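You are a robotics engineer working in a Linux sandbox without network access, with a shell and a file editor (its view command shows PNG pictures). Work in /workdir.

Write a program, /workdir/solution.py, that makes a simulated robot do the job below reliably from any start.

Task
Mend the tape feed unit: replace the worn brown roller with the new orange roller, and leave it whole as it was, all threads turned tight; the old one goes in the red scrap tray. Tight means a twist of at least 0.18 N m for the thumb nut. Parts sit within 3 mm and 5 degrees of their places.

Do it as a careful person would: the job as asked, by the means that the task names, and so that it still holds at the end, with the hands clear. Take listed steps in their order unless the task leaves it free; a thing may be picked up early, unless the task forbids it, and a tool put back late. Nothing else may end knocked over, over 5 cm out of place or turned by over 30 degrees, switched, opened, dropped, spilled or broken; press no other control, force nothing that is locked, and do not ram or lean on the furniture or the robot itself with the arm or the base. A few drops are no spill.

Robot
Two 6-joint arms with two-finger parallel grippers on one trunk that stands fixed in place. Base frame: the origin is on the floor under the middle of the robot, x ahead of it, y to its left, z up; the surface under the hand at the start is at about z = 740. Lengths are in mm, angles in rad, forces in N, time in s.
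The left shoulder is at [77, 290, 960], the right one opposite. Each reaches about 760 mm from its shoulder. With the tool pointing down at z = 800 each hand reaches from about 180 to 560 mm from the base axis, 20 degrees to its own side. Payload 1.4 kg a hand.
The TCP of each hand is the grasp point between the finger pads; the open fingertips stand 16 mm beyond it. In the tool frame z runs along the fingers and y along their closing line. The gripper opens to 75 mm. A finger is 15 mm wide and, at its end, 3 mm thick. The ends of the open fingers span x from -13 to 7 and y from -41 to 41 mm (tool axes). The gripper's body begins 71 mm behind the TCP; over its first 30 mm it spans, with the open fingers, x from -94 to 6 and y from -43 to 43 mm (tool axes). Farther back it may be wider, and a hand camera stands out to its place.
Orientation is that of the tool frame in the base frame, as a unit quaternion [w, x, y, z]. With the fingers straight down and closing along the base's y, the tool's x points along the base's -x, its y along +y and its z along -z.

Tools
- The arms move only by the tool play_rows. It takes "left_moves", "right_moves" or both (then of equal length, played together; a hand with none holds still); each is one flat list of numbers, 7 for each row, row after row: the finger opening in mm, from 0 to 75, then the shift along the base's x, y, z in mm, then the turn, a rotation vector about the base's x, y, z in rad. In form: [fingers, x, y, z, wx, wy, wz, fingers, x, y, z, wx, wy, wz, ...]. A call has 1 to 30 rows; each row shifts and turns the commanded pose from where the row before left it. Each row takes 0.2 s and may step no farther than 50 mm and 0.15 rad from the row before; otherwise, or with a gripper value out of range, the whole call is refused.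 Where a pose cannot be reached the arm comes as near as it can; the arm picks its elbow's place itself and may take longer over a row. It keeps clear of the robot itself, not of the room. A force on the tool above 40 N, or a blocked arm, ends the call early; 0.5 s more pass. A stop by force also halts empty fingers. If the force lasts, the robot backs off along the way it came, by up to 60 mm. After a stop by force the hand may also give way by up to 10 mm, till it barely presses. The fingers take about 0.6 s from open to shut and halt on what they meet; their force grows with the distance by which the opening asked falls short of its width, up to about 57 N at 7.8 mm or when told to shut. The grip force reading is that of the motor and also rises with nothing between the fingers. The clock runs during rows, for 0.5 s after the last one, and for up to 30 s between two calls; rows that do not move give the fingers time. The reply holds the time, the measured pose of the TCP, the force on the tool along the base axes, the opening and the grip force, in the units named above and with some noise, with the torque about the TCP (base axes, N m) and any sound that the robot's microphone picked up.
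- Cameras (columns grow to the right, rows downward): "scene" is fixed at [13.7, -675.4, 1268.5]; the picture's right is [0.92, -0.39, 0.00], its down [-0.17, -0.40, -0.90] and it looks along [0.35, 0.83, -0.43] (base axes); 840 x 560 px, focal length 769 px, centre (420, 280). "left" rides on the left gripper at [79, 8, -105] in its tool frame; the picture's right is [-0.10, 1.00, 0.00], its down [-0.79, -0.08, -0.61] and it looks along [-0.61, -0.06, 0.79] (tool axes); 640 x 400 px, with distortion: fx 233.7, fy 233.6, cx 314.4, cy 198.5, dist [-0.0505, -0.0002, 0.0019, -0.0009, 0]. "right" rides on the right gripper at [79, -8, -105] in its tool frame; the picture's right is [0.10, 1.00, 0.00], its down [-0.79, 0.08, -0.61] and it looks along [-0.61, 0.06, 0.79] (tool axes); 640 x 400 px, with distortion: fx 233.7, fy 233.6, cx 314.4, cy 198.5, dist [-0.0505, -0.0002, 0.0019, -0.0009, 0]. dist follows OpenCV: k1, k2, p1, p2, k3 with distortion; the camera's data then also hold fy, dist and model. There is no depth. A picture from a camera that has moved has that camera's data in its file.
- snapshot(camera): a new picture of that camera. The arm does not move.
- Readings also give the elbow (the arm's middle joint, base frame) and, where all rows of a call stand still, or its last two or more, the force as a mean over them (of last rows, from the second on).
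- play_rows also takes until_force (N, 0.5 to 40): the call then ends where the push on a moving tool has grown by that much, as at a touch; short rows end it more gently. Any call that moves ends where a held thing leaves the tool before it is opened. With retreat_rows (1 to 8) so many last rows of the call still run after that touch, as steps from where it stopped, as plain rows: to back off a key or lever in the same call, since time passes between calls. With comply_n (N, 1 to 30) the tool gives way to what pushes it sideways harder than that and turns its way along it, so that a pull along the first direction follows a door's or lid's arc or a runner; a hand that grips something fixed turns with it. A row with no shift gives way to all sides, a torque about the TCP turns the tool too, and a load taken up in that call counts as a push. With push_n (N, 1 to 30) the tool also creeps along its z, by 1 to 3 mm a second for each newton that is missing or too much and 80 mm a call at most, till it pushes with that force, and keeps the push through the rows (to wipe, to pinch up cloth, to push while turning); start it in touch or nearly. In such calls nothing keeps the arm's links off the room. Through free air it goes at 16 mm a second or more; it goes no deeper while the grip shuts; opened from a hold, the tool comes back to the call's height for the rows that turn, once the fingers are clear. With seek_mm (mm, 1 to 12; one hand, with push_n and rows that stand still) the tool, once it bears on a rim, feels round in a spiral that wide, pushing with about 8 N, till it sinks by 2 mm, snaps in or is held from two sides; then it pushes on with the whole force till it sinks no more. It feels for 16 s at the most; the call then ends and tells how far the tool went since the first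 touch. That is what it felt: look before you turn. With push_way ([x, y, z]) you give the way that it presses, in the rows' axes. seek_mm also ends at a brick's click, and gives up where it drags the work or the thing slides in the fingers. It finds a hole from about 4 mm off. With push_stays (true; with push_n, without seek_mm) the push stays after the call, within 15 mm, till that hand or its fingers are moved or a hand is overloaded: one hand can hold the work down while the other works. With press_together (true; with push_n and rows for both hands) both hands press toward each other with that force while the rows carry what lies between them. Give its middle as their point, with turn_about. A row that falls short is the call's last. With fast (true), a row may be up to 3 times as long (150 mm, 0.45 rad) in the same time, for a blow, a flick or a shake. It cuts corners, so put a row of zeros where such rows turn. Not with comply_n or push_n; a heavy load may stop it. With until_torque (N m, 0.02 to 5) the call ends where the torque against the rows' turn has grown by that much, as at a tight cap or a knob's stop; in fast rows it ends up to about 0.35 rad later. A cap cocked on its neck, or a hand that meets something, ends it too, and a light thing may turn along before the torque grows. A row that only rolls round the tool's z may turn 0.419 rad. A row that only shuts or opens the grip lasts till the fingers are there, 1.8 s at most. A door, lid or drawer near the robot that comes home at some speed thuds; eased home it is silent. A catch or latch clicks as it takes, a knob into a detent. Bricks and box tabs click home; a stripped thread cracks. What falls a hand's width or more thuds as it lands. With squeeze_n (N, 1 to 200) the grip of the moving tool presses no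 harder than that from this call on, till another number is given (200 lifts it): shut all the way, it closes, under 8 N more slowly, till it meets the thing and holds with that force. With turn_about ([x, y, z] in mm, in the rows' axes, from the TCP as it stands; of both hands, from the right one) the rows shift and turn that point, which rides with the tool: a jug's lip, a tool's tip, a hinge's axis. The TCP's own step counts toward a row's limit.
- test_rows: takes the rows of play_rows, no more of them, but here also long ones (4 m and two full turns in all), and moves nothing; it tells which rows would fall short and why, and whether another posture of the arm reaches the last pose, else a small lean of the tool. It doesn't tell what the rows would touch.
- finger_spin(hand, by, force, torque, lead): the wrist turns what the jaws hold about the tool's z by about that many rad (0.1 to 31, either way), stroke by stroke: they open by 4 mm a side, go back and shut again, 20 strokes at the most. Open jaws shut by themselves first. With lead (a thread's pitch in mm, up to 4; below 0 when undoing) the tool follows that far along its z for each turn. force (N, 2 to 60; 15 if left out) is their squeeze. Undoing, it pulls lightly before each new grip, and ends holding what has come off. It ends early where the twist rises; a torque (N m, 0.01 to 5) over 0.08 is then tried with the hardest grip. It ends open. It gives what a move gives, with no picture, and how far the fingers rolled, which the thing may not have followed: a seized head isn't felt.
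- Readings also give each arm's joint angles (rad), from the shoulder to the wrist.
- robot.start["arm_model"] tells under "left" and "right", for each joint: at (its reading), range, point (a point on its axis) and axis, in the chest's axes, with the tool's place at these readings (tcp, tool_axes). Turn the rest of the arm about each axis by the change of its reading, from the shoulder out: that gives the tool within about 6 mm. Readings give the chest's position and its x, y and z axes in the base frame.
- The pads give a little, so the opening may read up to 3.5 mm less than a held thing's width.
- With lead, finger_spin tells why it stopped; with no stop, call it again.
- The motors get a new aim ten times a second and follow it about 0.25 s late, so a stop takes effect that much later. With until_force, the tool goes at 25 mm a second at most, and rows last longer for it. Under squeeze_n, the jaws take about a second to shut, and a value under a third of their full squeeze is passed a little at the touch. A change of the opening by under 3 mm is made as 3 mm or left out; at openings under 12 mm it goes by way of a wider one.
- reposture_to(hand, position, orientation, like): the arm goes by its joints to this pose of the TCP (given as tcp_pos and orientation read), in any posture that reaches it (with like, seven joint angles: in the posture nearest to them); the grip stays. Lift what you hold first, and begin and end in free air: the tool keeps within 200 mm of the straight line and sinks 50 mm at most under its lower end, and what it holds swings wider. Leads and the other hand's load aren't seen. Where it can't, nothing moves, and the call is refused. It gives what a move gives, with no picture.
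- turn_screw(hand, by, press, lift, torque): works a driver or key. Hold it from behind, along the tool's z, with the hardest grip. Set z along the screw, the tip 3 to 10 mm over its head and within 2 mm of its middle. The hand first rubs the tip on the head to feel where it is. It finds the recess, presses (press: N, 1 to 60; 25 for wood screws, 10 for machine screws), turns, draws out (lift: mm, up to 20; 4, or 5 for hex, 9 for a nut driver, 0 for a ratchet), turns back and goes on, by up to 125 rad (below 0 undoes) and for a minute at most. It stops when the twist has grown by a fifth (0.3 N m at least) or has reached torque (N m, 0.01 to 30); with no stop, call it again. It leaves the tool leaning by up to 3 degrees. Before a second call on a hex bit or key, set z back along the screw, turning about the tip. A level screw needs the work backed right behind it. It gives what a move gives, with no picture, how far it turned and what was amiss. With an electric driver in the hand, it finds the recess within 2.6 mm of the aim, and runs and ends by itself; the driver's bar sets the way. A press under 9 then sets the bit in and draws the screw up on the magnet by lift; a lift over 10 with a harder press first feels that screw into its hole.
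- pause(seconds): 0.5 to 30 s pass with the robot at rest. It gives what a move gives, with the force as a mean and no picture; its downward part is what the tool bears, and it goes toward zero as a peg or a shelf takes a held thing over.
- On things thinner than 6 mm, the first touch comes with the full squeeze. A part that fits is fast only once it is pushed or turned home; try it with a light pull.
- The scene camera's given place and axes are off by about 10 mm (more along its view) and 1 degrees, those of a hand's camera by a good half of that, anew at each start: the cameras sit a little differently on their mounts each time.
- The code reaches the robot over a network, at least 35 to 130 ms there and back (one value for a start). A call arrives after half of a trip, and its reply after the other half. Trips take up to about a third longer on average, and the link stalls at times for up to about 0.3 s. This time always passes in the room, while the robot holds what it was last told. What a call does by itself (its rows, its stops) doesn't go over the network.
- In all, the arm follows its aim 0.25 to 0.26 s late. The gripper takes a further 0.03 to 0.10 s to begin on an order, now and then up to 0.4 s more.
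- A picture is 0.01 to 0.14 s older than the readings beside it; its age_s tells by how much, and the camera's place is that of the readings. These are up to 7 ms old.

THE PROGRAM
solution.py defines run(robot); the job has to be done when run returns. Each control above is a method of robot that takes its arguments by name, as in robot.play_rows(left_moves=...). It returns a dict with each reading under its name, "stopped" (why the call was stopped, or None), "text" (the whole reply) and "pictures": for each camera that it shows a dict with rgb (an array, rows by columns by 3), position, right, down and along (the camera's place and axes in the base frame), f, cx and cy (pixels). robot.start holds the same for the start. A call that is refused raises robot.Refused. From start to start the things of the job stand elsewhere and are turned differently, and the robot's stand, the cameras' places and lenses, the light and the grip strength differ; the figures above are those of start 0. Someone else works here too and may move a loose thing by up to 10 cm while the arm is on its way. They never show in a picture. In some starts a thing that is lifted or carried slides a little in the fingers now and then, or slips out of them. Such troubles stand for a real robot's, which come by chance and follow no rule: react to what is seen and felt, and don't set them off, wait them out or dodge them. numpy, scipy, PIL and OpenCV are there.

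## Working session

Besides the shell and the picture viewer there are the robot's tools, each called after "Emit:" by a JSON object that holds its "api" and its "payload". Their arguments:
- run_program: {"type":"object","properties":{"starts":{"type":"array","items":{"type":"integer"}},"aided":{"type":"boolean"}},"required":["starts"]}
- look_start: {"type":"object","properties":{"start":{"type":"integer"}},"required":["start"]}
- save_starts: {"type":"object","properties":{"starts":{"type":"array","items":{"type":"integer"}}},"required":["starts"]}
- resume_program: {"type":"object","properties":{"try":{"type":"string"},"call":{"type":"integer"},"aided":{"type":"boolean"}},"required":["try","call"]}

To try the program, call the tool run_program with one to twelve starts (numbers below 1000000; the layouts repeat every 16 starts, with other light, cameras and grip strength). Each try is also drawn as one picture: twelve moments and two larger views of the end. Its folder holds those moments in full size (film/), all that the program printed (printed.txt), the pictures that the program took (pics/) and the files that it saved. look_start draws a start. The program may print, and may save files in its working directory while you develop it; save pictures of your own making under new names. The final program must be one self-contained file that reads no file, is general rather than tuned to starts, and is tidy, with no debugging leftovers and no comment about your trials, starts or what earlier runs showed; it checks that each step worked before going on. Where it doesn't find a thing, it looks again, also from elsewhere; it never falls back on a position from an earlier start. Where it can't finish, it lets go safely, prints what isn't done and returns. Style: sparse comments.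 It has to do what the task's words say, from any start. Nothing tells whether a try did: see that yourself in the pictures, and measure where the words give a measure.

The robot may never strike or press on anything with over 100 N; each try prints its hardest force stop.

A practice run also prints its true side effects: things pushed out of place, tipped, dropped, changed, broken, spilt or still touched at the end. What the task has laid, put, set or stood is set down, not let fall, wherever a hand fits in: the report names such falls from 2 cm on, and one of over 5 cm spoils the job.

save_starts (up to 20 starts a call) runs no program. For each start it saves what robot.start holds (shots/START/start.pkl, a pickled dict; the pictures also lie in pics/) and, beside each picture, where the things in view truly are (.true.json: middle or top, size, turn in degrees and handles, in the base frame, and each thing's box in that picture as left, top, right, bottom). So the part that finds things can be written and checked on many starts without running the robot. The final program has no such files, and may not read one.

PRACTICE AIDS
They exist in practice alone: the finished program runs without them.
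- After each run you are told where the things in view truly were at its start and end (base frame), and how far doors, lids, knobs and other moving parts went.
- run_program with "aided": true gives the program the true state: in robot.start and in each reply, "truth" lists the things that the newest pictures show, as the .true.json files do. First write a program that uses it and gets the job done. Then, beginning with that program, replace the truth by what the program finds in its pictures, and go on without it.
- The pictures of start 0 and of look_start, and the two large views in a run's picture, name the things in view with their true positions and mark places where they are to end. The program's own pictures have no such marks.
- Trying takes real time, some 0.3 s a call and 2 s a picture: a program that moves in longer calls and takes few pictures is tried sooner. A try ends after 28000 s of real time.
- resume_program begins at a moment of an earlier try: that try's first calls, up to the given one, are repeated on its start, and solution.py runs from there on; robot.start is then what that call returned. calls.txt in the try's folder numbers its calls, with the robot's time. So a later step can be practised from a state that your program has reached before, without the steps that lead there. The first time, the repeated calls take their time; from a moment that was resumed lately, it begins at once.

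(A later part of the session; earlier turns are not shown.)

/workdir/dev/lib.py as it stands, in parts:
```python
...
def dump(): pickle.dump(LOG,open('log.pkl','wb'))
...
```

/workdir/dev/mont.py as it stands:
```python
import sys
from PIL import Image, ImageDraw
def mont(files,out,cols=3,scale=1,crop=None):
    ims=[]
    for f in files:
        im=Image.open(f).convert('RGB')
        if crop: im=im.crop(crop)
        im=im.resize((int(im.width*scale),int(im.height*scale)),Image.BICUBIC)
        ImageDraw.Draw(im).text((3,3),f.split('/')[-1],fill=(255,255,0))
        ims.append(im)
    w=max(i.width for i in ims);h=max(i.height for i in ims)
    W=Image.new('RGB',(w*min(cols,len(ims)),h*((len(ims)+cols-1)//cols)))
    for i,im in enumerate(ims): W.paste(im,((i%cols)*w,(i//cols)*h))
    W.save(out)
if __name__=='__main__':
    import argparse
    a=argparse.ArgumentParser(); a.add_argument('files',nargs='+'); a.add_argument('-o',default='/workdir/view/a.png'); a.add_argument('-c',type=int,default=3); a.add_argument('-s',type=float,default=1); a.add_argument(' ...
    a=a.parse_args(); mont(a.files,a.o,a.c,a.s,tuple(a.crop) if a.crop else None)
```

View /workdir/view/a.png

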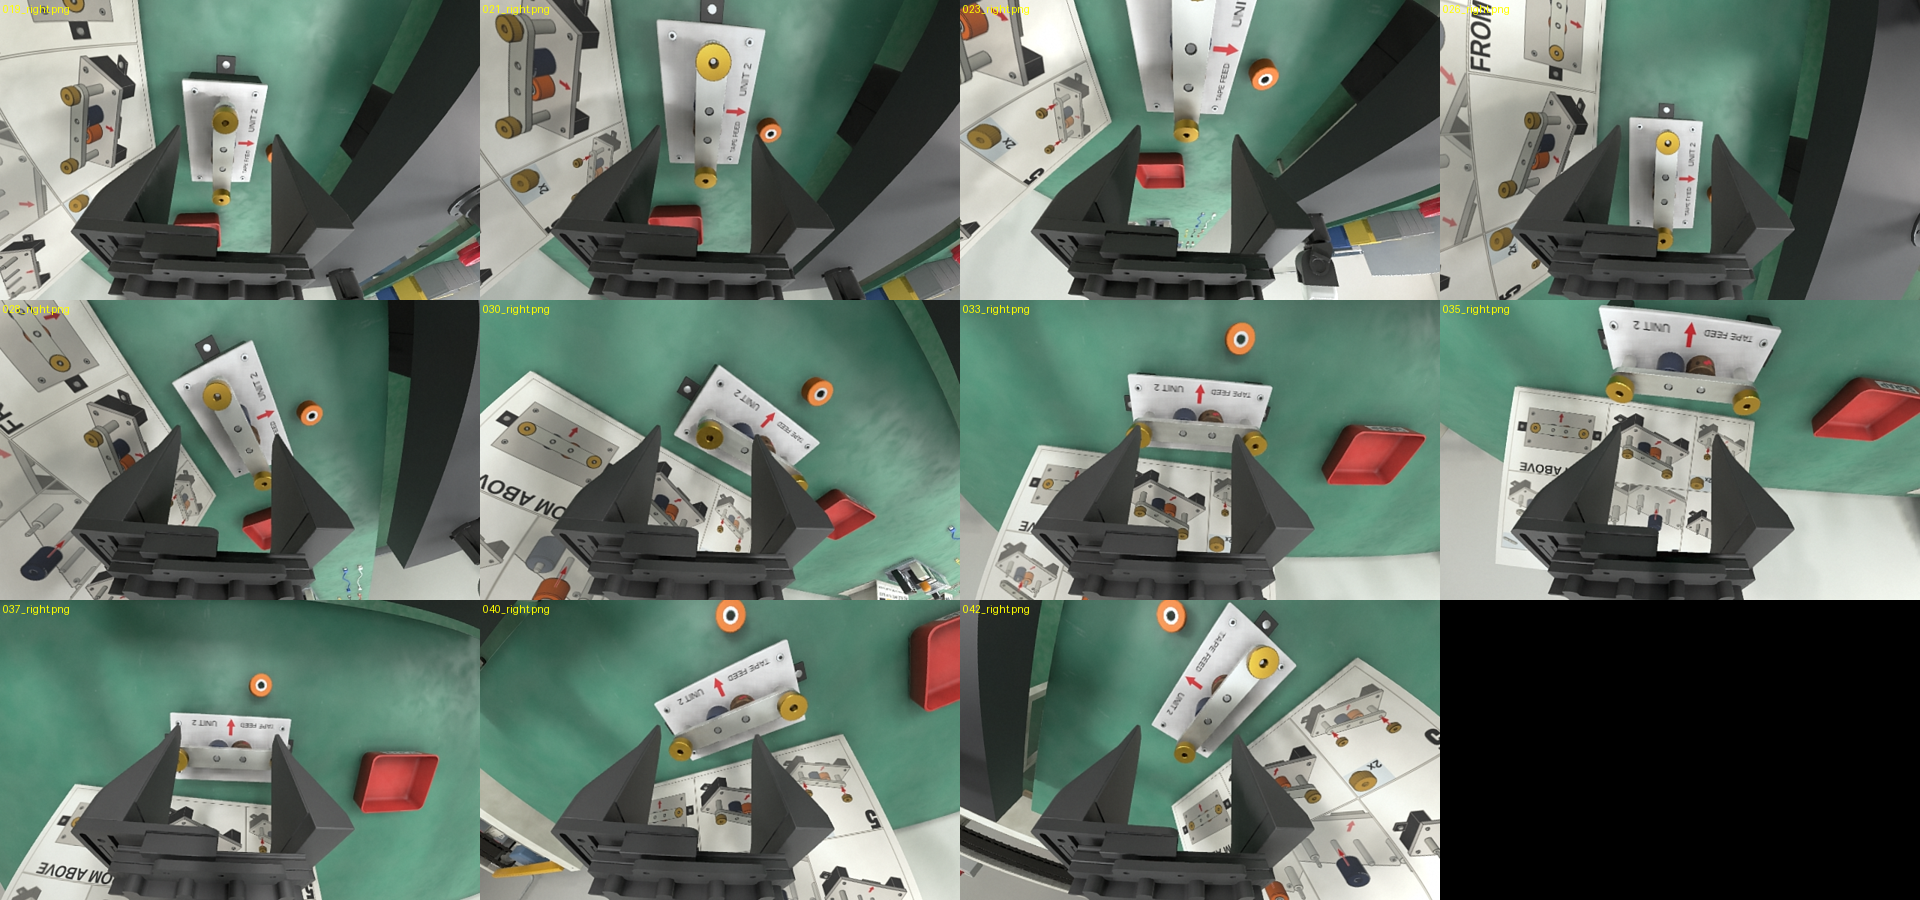

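View /workdir/view/b.png

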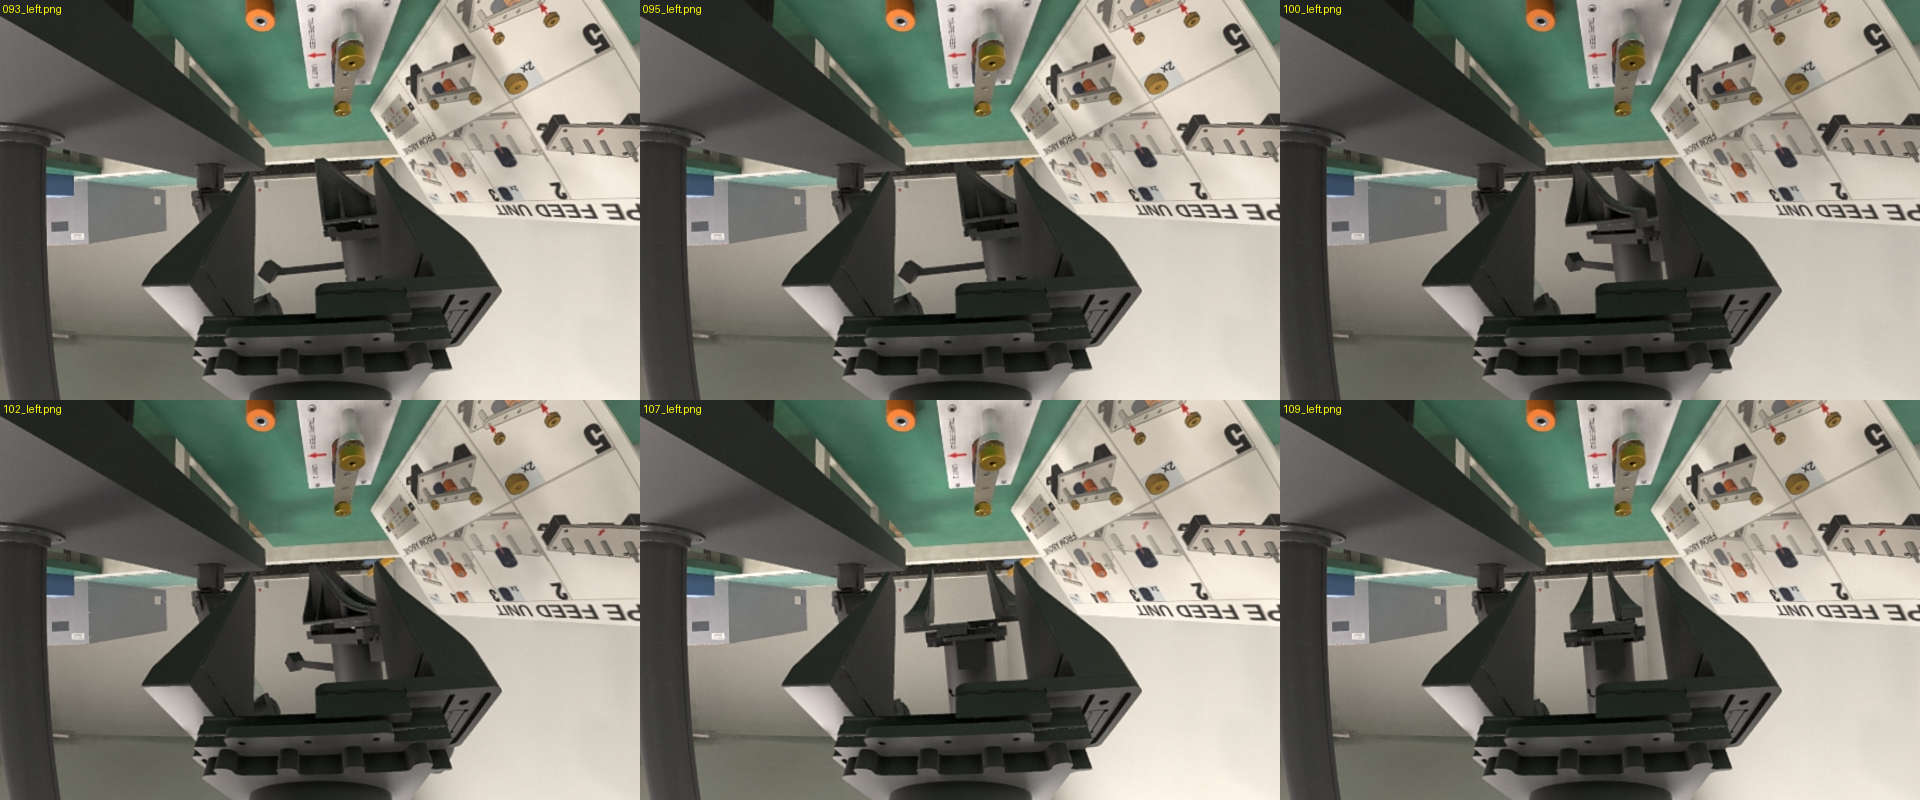

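```bash
cd /workdir; cat > dev/vis0.py <<'EOF'
import numpy as np, cv2, pickle, json
from scipy.spatial.transform import Rotation as Rot
def Rq(q): return Rot.from_quat([q[1],q[2],q[3],q[0]]).as_matrix()
def camR(p): 
    return Rot.from_matrix(np.array([p['right'],p['down'],p['along']]).T).as_matrix()
def lens(p,X):
    x=X[...,0]/X[...,2]; y=X[...,1]/X[...,2]
    k1,k2,p1,p2,k3=p.get('dist',np.zeros(5))
    r2=x*x+y*y; s=1+r2*(k1+r2*(k2+r2*k3))
    return np.stack([p['f']*(x*s+2*p1*x*y+p2*(r2+2*x*x))+p['cx'],p.get('fy',p['f'])*(y*s+p1*(r2+2*y*y)+2*p2*x*y)+p['cy']],-1)
def snaps(run,tag):
    L=pickle.load(open(f'/workdir/runs/{run}/log.pkl','rb'))
    out=[]
    for t,r in L:
        if t.startswith('snap:'+tag):
            (h,p),=r['pictures'].items(); p=dict(p); p['hand']=h; p['state']=r['state']; p['truth']=r.get('truth'); p['tag']=t; out.append(p)
    return out
EOF
python3 - <<'EOF'
import sys; sys.path.insert(0,'dev')
from vis0 import *
S=snaps('003_start0','view')
ims=[]
for p in [S[i] for i in (0,1,3,4,6,9,10,12,14+1)]:
    g=np.mgrid[-80:80:0.25,-110:110:0.25]
    X=np.stack([g[0]+367,g[1]-37,np.full_like(g[0],780)],-1)
    uv=lens(p,(X-p['position'])@camR(p)).astype(np.float32)
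    im=cv2.remap(p['rgb'],uv[...,0],uv[...,1],cv2.INTER_CUBIC)
    for k in range(0,880,40): im[::8,k]=255,0,255
    for k in range(0,640,40): im[k,::8]=255,0,255
    ims.append(cv2.resize(im,None,fx=.75,fy=.75,interpolation=cv2.INTER_AREA))
cv2.imwrite('view/a.png',np.vstack([np.hstack(ims[i:i+3]) for i in (0,3,6)])[...,::-1])
EOF
```

```text
(no output)
```

View /workdir/view/a.png

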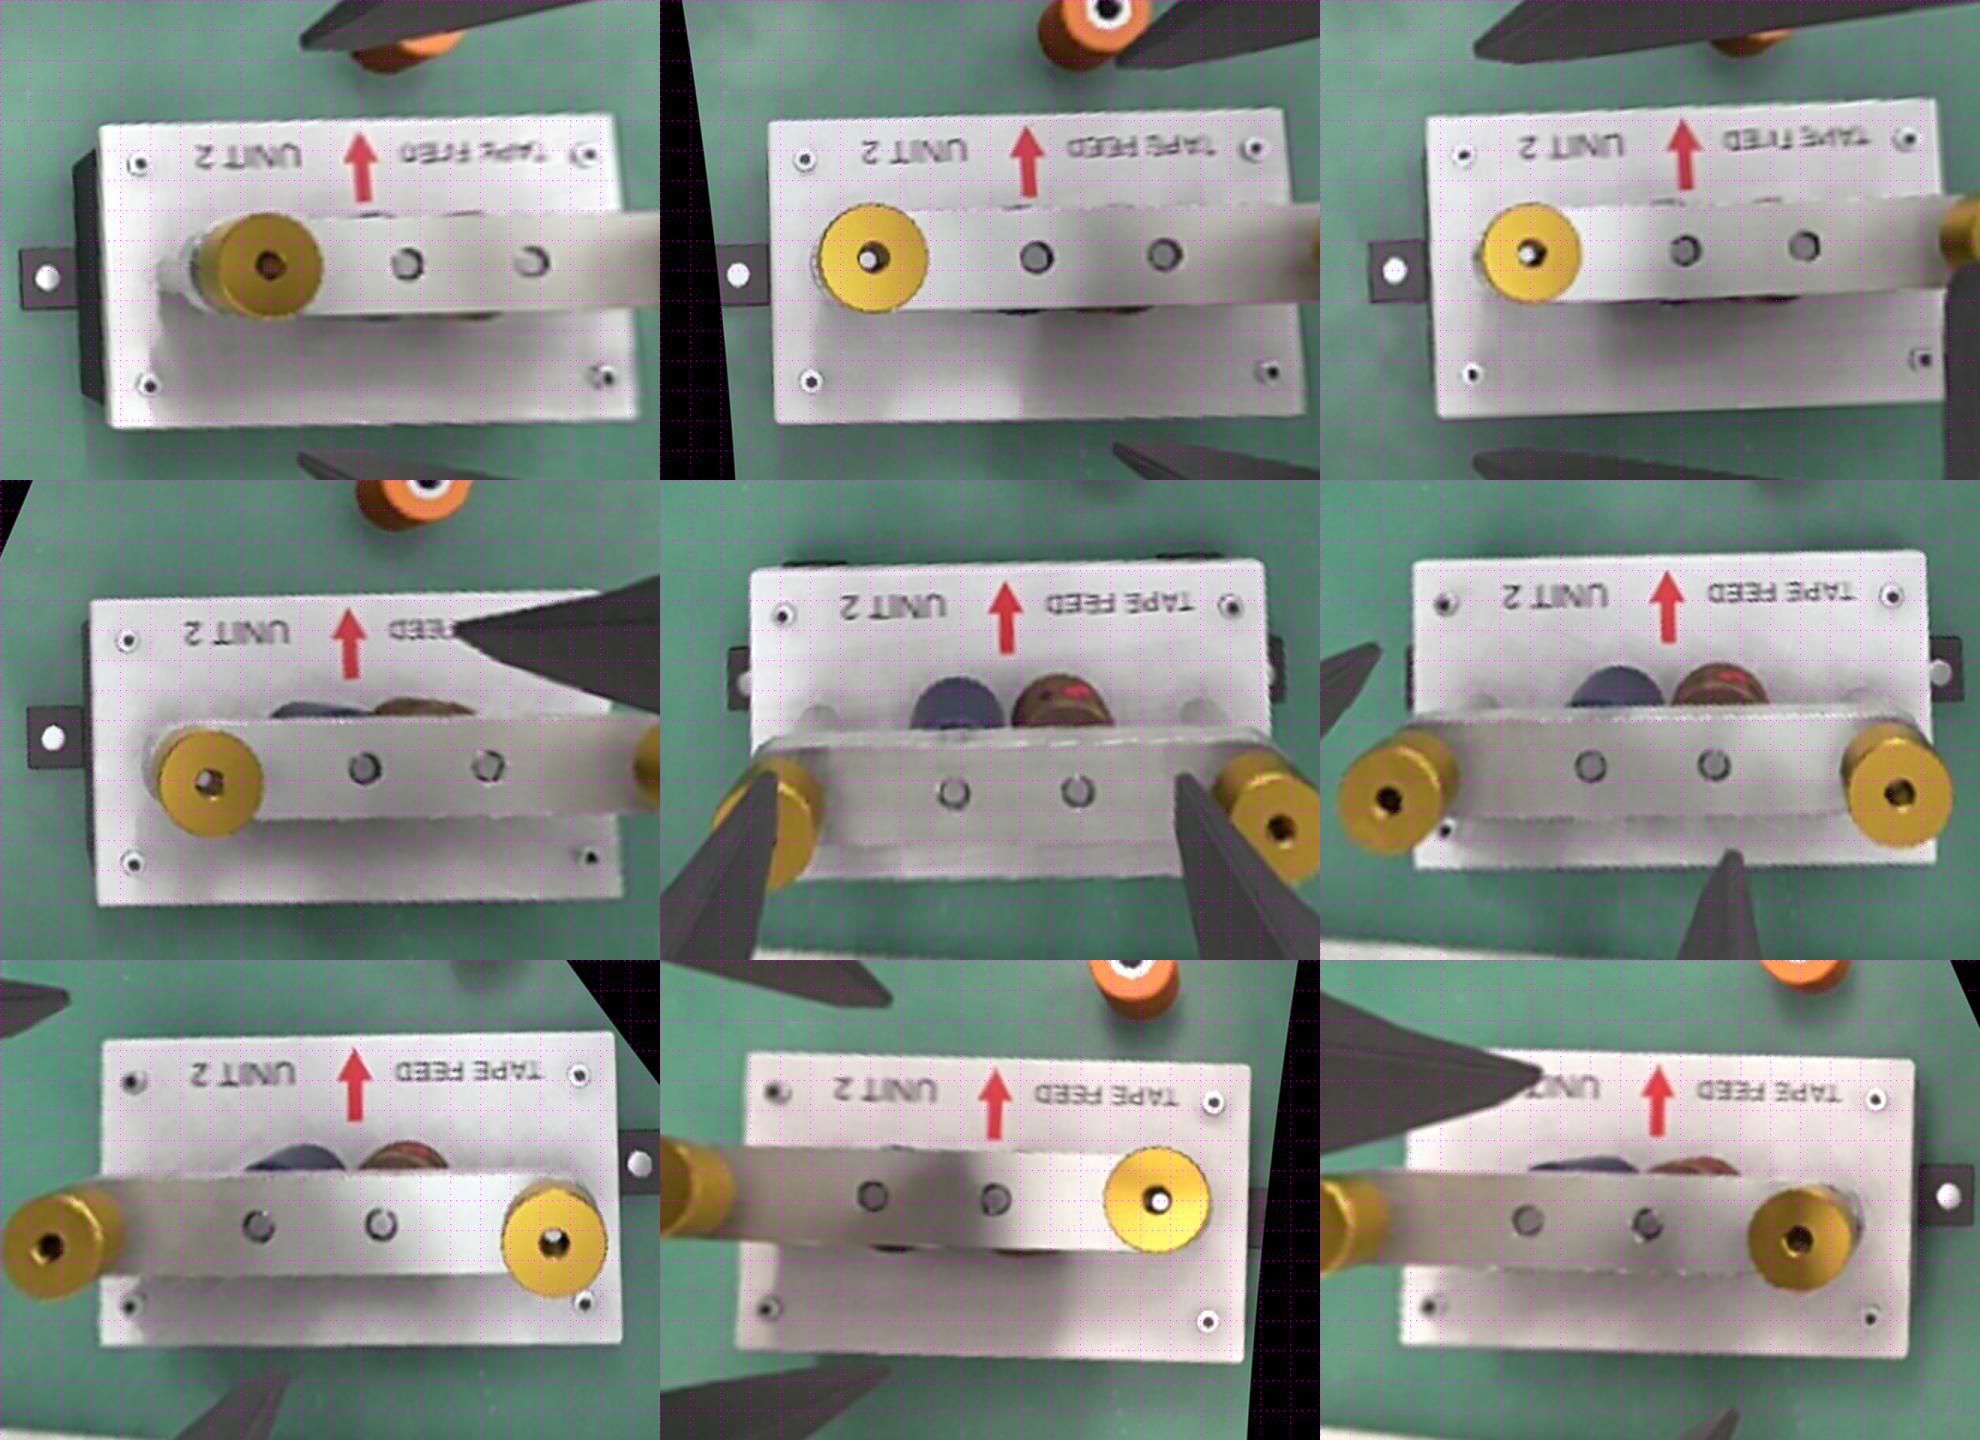

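```bash
cd /workdir; cat > dev/vis1.py <<'EOF'
from vis0 import *
from scipy.optimize import least_squares
from scipy.ndimage import map_coordinates, gaussian_filter1d
def T4(R,p):
    T=np.eye(4);T[:3,:3]=R;T[:3,3]=p;return T
def inv(T): return T4(T[:3,:3].T,-T[:3,:3].T@T[:3,3])
def ap(T,X): return X@T[:3,:3].T+T[:3,3]
def step(v): return T4(Rot.from_rotvec(v[3:]).as_matrix(),v[:3])
def chans(rgb):
    r,g,b=[rgb[...,i].astype(np.float32) for i in range(3)]
    return dict(white=r*.7+b*.3,red=r-g,brass=r-b,dark=-(r+2*g+b)/4,light=(r+2*g+b)/4)
def seg(a,b,n,m=0.06):
    a,b=np.array(a,float),np.array(b,float); t=np.linspace(m,1-m,n)[:,None]
    return a+t*(b-a),np.tile((b-a)/np.linalg.norm(b-a),(n,1))
def cat(L): return np.vstack([l[0] for l in L]),np.vstack([l[1] for l in L])
def boxsil(eye,a,b,z0,z1,n=30):
    c=[(a,-b),(a,b),(-a,b),(-a,-b)]; vis=[eye[0]>a,eye[1]>b,eye[0]<-a,eye[1]<-b]
    return cat([seg((*c[i],z0 if vis[i] else z1),(*c[(i+1)%4],z0 if vis[i] else z1),n) for i in range(4)])
def cylsil(eye,c,r,z0,z1,n=40):
    a=np.arange(n)*2*np.pi/n; u=np.c_[np.cos(a),np.sin(a)]
    near=(eye[:2]-c-r*u)*u; near=near.sum(1)>0
    return np.c_[c+r*u,np.where(near,z0,z1)],np.c_[-u[:,1],u[:,0],0*a]
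def normals(p,T,X,D):
    u=lens(p,ap(T,X)); t=lens(p,ap(T,X+0.2*D))-u; t/=np.linalg.norm(t,axis=1)[:,None]
    return u,np.c_[-t[:,1],t[:,0]]
def edges(img,u,n,reach,thr):
    s=np.arange(-reach-2,reach+2.01,0.25)
    P=u[:,None]+s[None,:,None]*n[:,None]; t=np.c_[n[:,1],-n[:,0]][:,None]
    prof=sum(map_coordinates(img,[(P+k*t)[...,1],(P+k*t)[...,0]],order=1,mode='nearest') for k in(-1,0,1))/3
    g=-gaussian_filter1d(prof,2.5,axis=1,order=1)*4
    g=g[:,7:-7]; s=s[7:-7]
    w=g*np.exp(-0.5*(s/reach)**2)
    pk=(g[:,1:-1]>=g[:,:-2])&(g[:,1:-1]>g[:,2:]); w=np.where(pk,w[:,1:-1],-1)
    i=w.argmax(1)+1; k=np.arange(len(u))
    a,b,c=g[k,i-1],g[k,i],g[k,i+1]
    d=s[i]+0.25*0.5*(a-c)/np.minimum(a-2*b+c,-1e-6)
    ok=(w.max(1)>0)&(b>thr)&(u[:,0]>4)&(u[:,0]<img.shape[1]-4)&(u[:,1]>4)&(u[:,1]<img.shape[0]-4)
    return u+d[:,None]*n,ok,b
def draw(p,items,sc=3,crop=None):
    im=cv2.resize(p['rgb'],None,fx=sc,fy=sc,interpolation=cv2.INTER_CUBIC)
    for u,col in items:
        for q in u:
            if np.all(np.abs(q)<3000): cv2.circle(im,(int(round(((q[0]+.5)*sc-.5)*16)),int(round(((q[1]+.5)*sc-.5)*16))),16,col,-1,cv2.LINE_AA,4)
    if crop is not None: im=im[max(0,int(crop[1]*sc)):int(crop[3]*sc),max(0,int(crop[0]*sc)):int(crop[2]*sc)]
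    return im
def save(ims,cols,name='a'):
    h=max(i.shape[0] for i in ims);w=max(i.shape[1] for i in ims)
    W=np.zeros((h*((len(ims)+cols-1)//cols),w*cols,3),np.uint8)
    for k,i in enumerate(ims): W[k//cols*h:k//cols*h+i.shape[0],k%cols*w:k%cols*w+i.shape[1]]=i
    cv2.imwrite(f'/workdir/view/{name}.png',W[...,::-1])
EOF
cat > dev/ba_unit.py <<'EOF'
from vis1 import *
np.set_printoptions(precision=2,suppress=True,linewidth=200)
S=snaps('003_start0','view')
names='a b t ax0 ax1 ax2 aw1 aw2 nr nz0 bias'.split()
par=dict(a=50,b=85,t=6,ax0=-22,ax1=-35,ax2=-48,aw1=2.5,aw2=6.5,nr=13,nz0=44,bias=0)
def model(eye,q):
    out=[('white',)+boxsil(eye,q['a'],q['b'],-q['t'],0)]
    P=[(q['ax0'],-q['aw1'],0),(q['ax0'],q['aw1'],0),(q['ax1'],q['aw1'],0),(q['ax1'],q['aw2'],0),(q['ax2'],0,0),(q['ax1'],-q['aw2'],0),(q['ax1'],-q['aw1'],0)]
    out.append(('red',)+cat([seg(P[i],P[(i+1)%7],n,.25 if n>1 else .5) for i,n in enumerate([1,4,1,4,4,1,4])]))
    for y in(-62,62): out.append(('brass',)+cylsil(eye,np.array([0,y]),q['nr'],q['nz0'],54))
    return out
def meas(p,T,reach):
    eye=inv(T)[:3,3]; M=[]
    for ch,X,D in model(eye,par):
        u,n=normals(p,T,X,D); n=-n
        n=n*p['sg']
        e,ok,b=edges(p['ch'][ch],u,n,reach,8); M.append((e,n,ok))
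    return eye,M
def res(p,T,q,eye,M):
    r=[]
    for (ch,X,D),(e,n,ok) in zip(model(eye,q),M):
        r.append((((lens(p,ap(T,X))-e)*n).sum(1)+(q['bias'] if ch=='white' else 0))[ok])
    return np.concatenate(r)
for p in S:
    p['ch']=chans(p['rgb']); p['sg']=-1
    T=inv(T4(camR(p),p['position']))@T4(np.eye(3),[367,-37,780]); p['T0']=T
    for reach in (14,14,8,5,3,2):
        eye,M=meas(p,T,reach)
        r=least_squares(lambda v:res(p,T@step(v),par,eye,M),np.zeros(6),loss='cauchy',f_scale=reach/5,x_scale=[1,1,1,.01,.01,.01]); T=T@step(r.x)
    p['T']=T; print(p['hand'],len(r.fun),np.median(abs(r.fun)))
for it in range(3):
    MM=[meas(p,p['T'],2.5) for p in S]
    def f(x):
        q=dict(zip(names,x)); x=x[len(names):].reshape(-1,6)
        return np.concatenate([res(p,p['T']@step(v),q,*m) for p,v,m in zip(S,x,MM)])
    r=least_squares(f,np.r_[[par[k] for k in names],np.zeros(6*len(S))],loss='cauchy',f_scale=0.3,x_scale='jac',max_nfev=15)
    par=dict(zip(names,r.x))
    for p,v in zip(S,r.x[len(names):].reshape(-1,6)): p['T']=p['T']@step(v)
    print({k:round(float(v),2) for k,v in par.items()},np.median(abs(r.fun)))
ims=[]
for p in S:
    eye,M=meas(p,p['T'],2.5)
    U=np.vstack([lens(p,ap(p['T'],X)) for ch,X,D in model(eye,par)])
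    c=U.mean(0); ims.append(draw(p,[(U,(255,0,255))],2.5,(c[0]-130,c[1]-110,c[0]+130,c[1]+110)))
    E=inv(p['T'])@p['T0']; print(p['hand'],E[:3,3],np.degrees(Rot.from_matrix(E[:3,:3]).as_rotvec()))
save(ims[:9],3)
pickle.dump(S,open('/workdir/dev/S3.pkl','wb'))
EOF
cd dev; time python3 ba_unit.py
```

```text
right 209 0.27051461708546526
right 200 0.17914314552407257
right 121 0.16894380213798504
right 194 0.171871354270862
right 189 0.13950446328551527
right 171 0.1507042671840363
right 175 0.18280542137268016
right 199 0.16960934090710758
right 113 0.13237500311267064
right 192 0.17242209914782136
right 202 0.13786274194845427
left 209 0.19901838296857277
left 209 0.17296154133756897
left 118 0.17101811967023323
left 210 0.1736574083668066
left 193 0.15221610953563103
left 157 0.10496149009089133
left 149 0.12654335832534214
left 198 0.1882941632055547
left 127 0.17173781687377151
left 177 0.1457911220401609
left 202 0.1176428904804788
{'a': 50.09, 'b': 84.96, 't': 6.26, 'ax0': -22.06, 'ax1': -34.85, 'ax2': -46.43, 'aw1': 2.35, 'aw2': 5.83, 'nr': 12.44, 'nz0': 43.5, 'bias': -0.47} 0.10976543722291954
{'a': 50.09, 'b': 84.98, 't': 6.32, 'ax0': -22.06, 'ax1': -34.89, 'ax2': -46.2, 'aw1': 2.35, 'aw2': 5.88, 'nr': 12.43, 'nz0': 43.47, 'bias': -0.47} 0.10932350819666564
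{'a': 50.09, 'b': 84.98, 't': 6.33, 'ax0': -22.06, 'ax1': -34.88, 'ax2': -46.12, 'aw1': 2.35, 'aw2': 5.91, 'nr': 12.43, 'nz0': 43.47, 'bias': -0.48} 0.10924421594200134
right [-10.11  -8.83  -3.84] [-0.35  3.2  -1.13]
right [ -8.6  -11.56  -4.26] [-0.64  3.19 -1.21]
right [-11.57 -12.    -5.48] [-0.98  3.42 -0.47]
right [ -6.21 -11.45  -2.97] [-0.38  2.88 -2.02]
right [-8.28 -5.62 -3.6 ] [-0.48  2.68 -1.03]
right [-3.26 -1.74 -3.07] [-0.17  2.43 -1.09]
right [ 1.63 -6.04 -4.63] [-0.94  2.15 -1.34]
right [-0.   -7.63 -8.37] [-1.25  2.27 -0.61]
right [ 2.15 -2.68 -1.68] [-0.96  1.59 -1.57]
right [ 4.73 -7.28 -4.56] [-1.14  2.11 -1.36]
right [  4.99 -10.35  -5.78] [-1.64  2.12 -1.06]
left [-1.57 -1.99  1.5 ] [-0.63  0.51  1.53]
left [-2.11 -0.96 -0.19] [-0.69  0.8   1.45]
left [-4.84  1.62  0.96] [-0.24  1.14  0.72]
left [-0.18 -2.99 -1.05] [-0.93  0.42  1.83]
left [-0.63 -1.86  0.06] [-0.65  0.47  1.33]
left [ 1.44 -0.25  1.76] [-0.81  0.31  1.21]
left [2.34 3.17 1.14] [-0.66  0.1   1.47]
left [-1.92  2.09  0.52] [-0.99  0.47  0.76]
left [2.93 0.85 0.59] [-0.8  -0.21  1.49]
left [1.09 4.63 0.99] [-0.56  0.2   1.48]
left [-0.76  5.63  1.08] [-0.29  0.05  1.51]
real	0m31.208s
user	0m35.009s
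sys	0m0.487s
```

View /workdir/view/a.png

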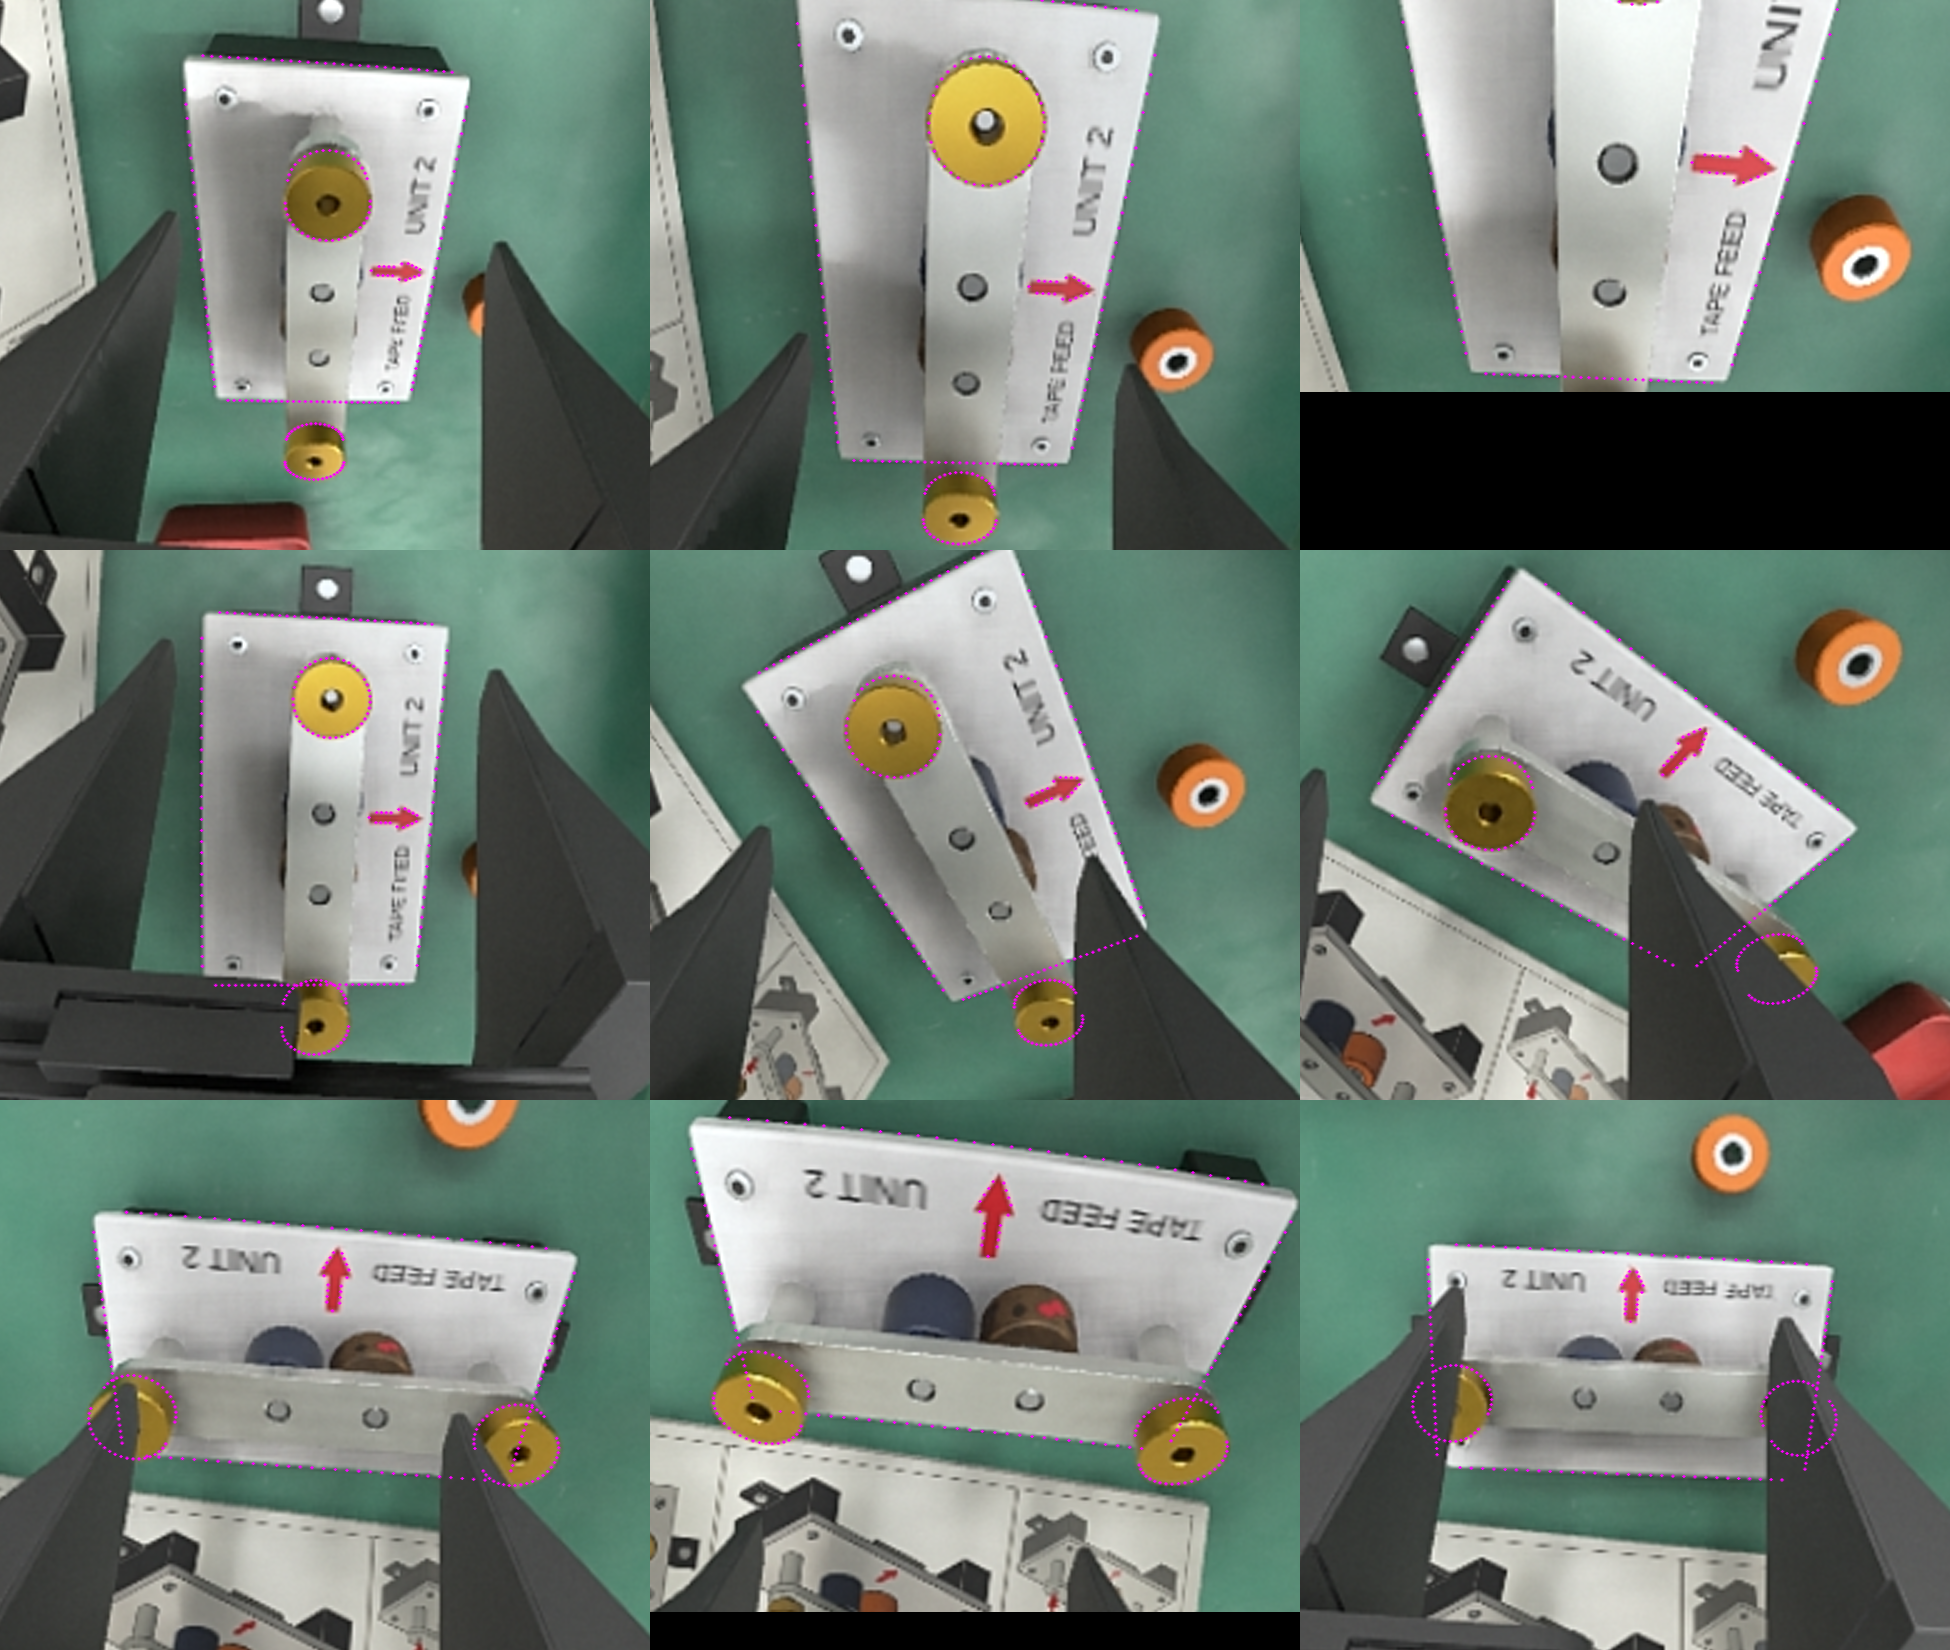

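```bash
cd /workdir; cd runs/003_start0/pics; python3 /workdir/dev/mont.py 004_right.png 008_right.png 013_right.png 047_left.png 052_left.png 057_left.png --crop 80 140 560 400 -s 2 -c 2; python3 /workdir/dev/mont.py 093_left.png 107_left.png --crop 230 130 420 320 -s 5 -c 2 -o /workdir/view/b.png
```

```text
(no output)
```

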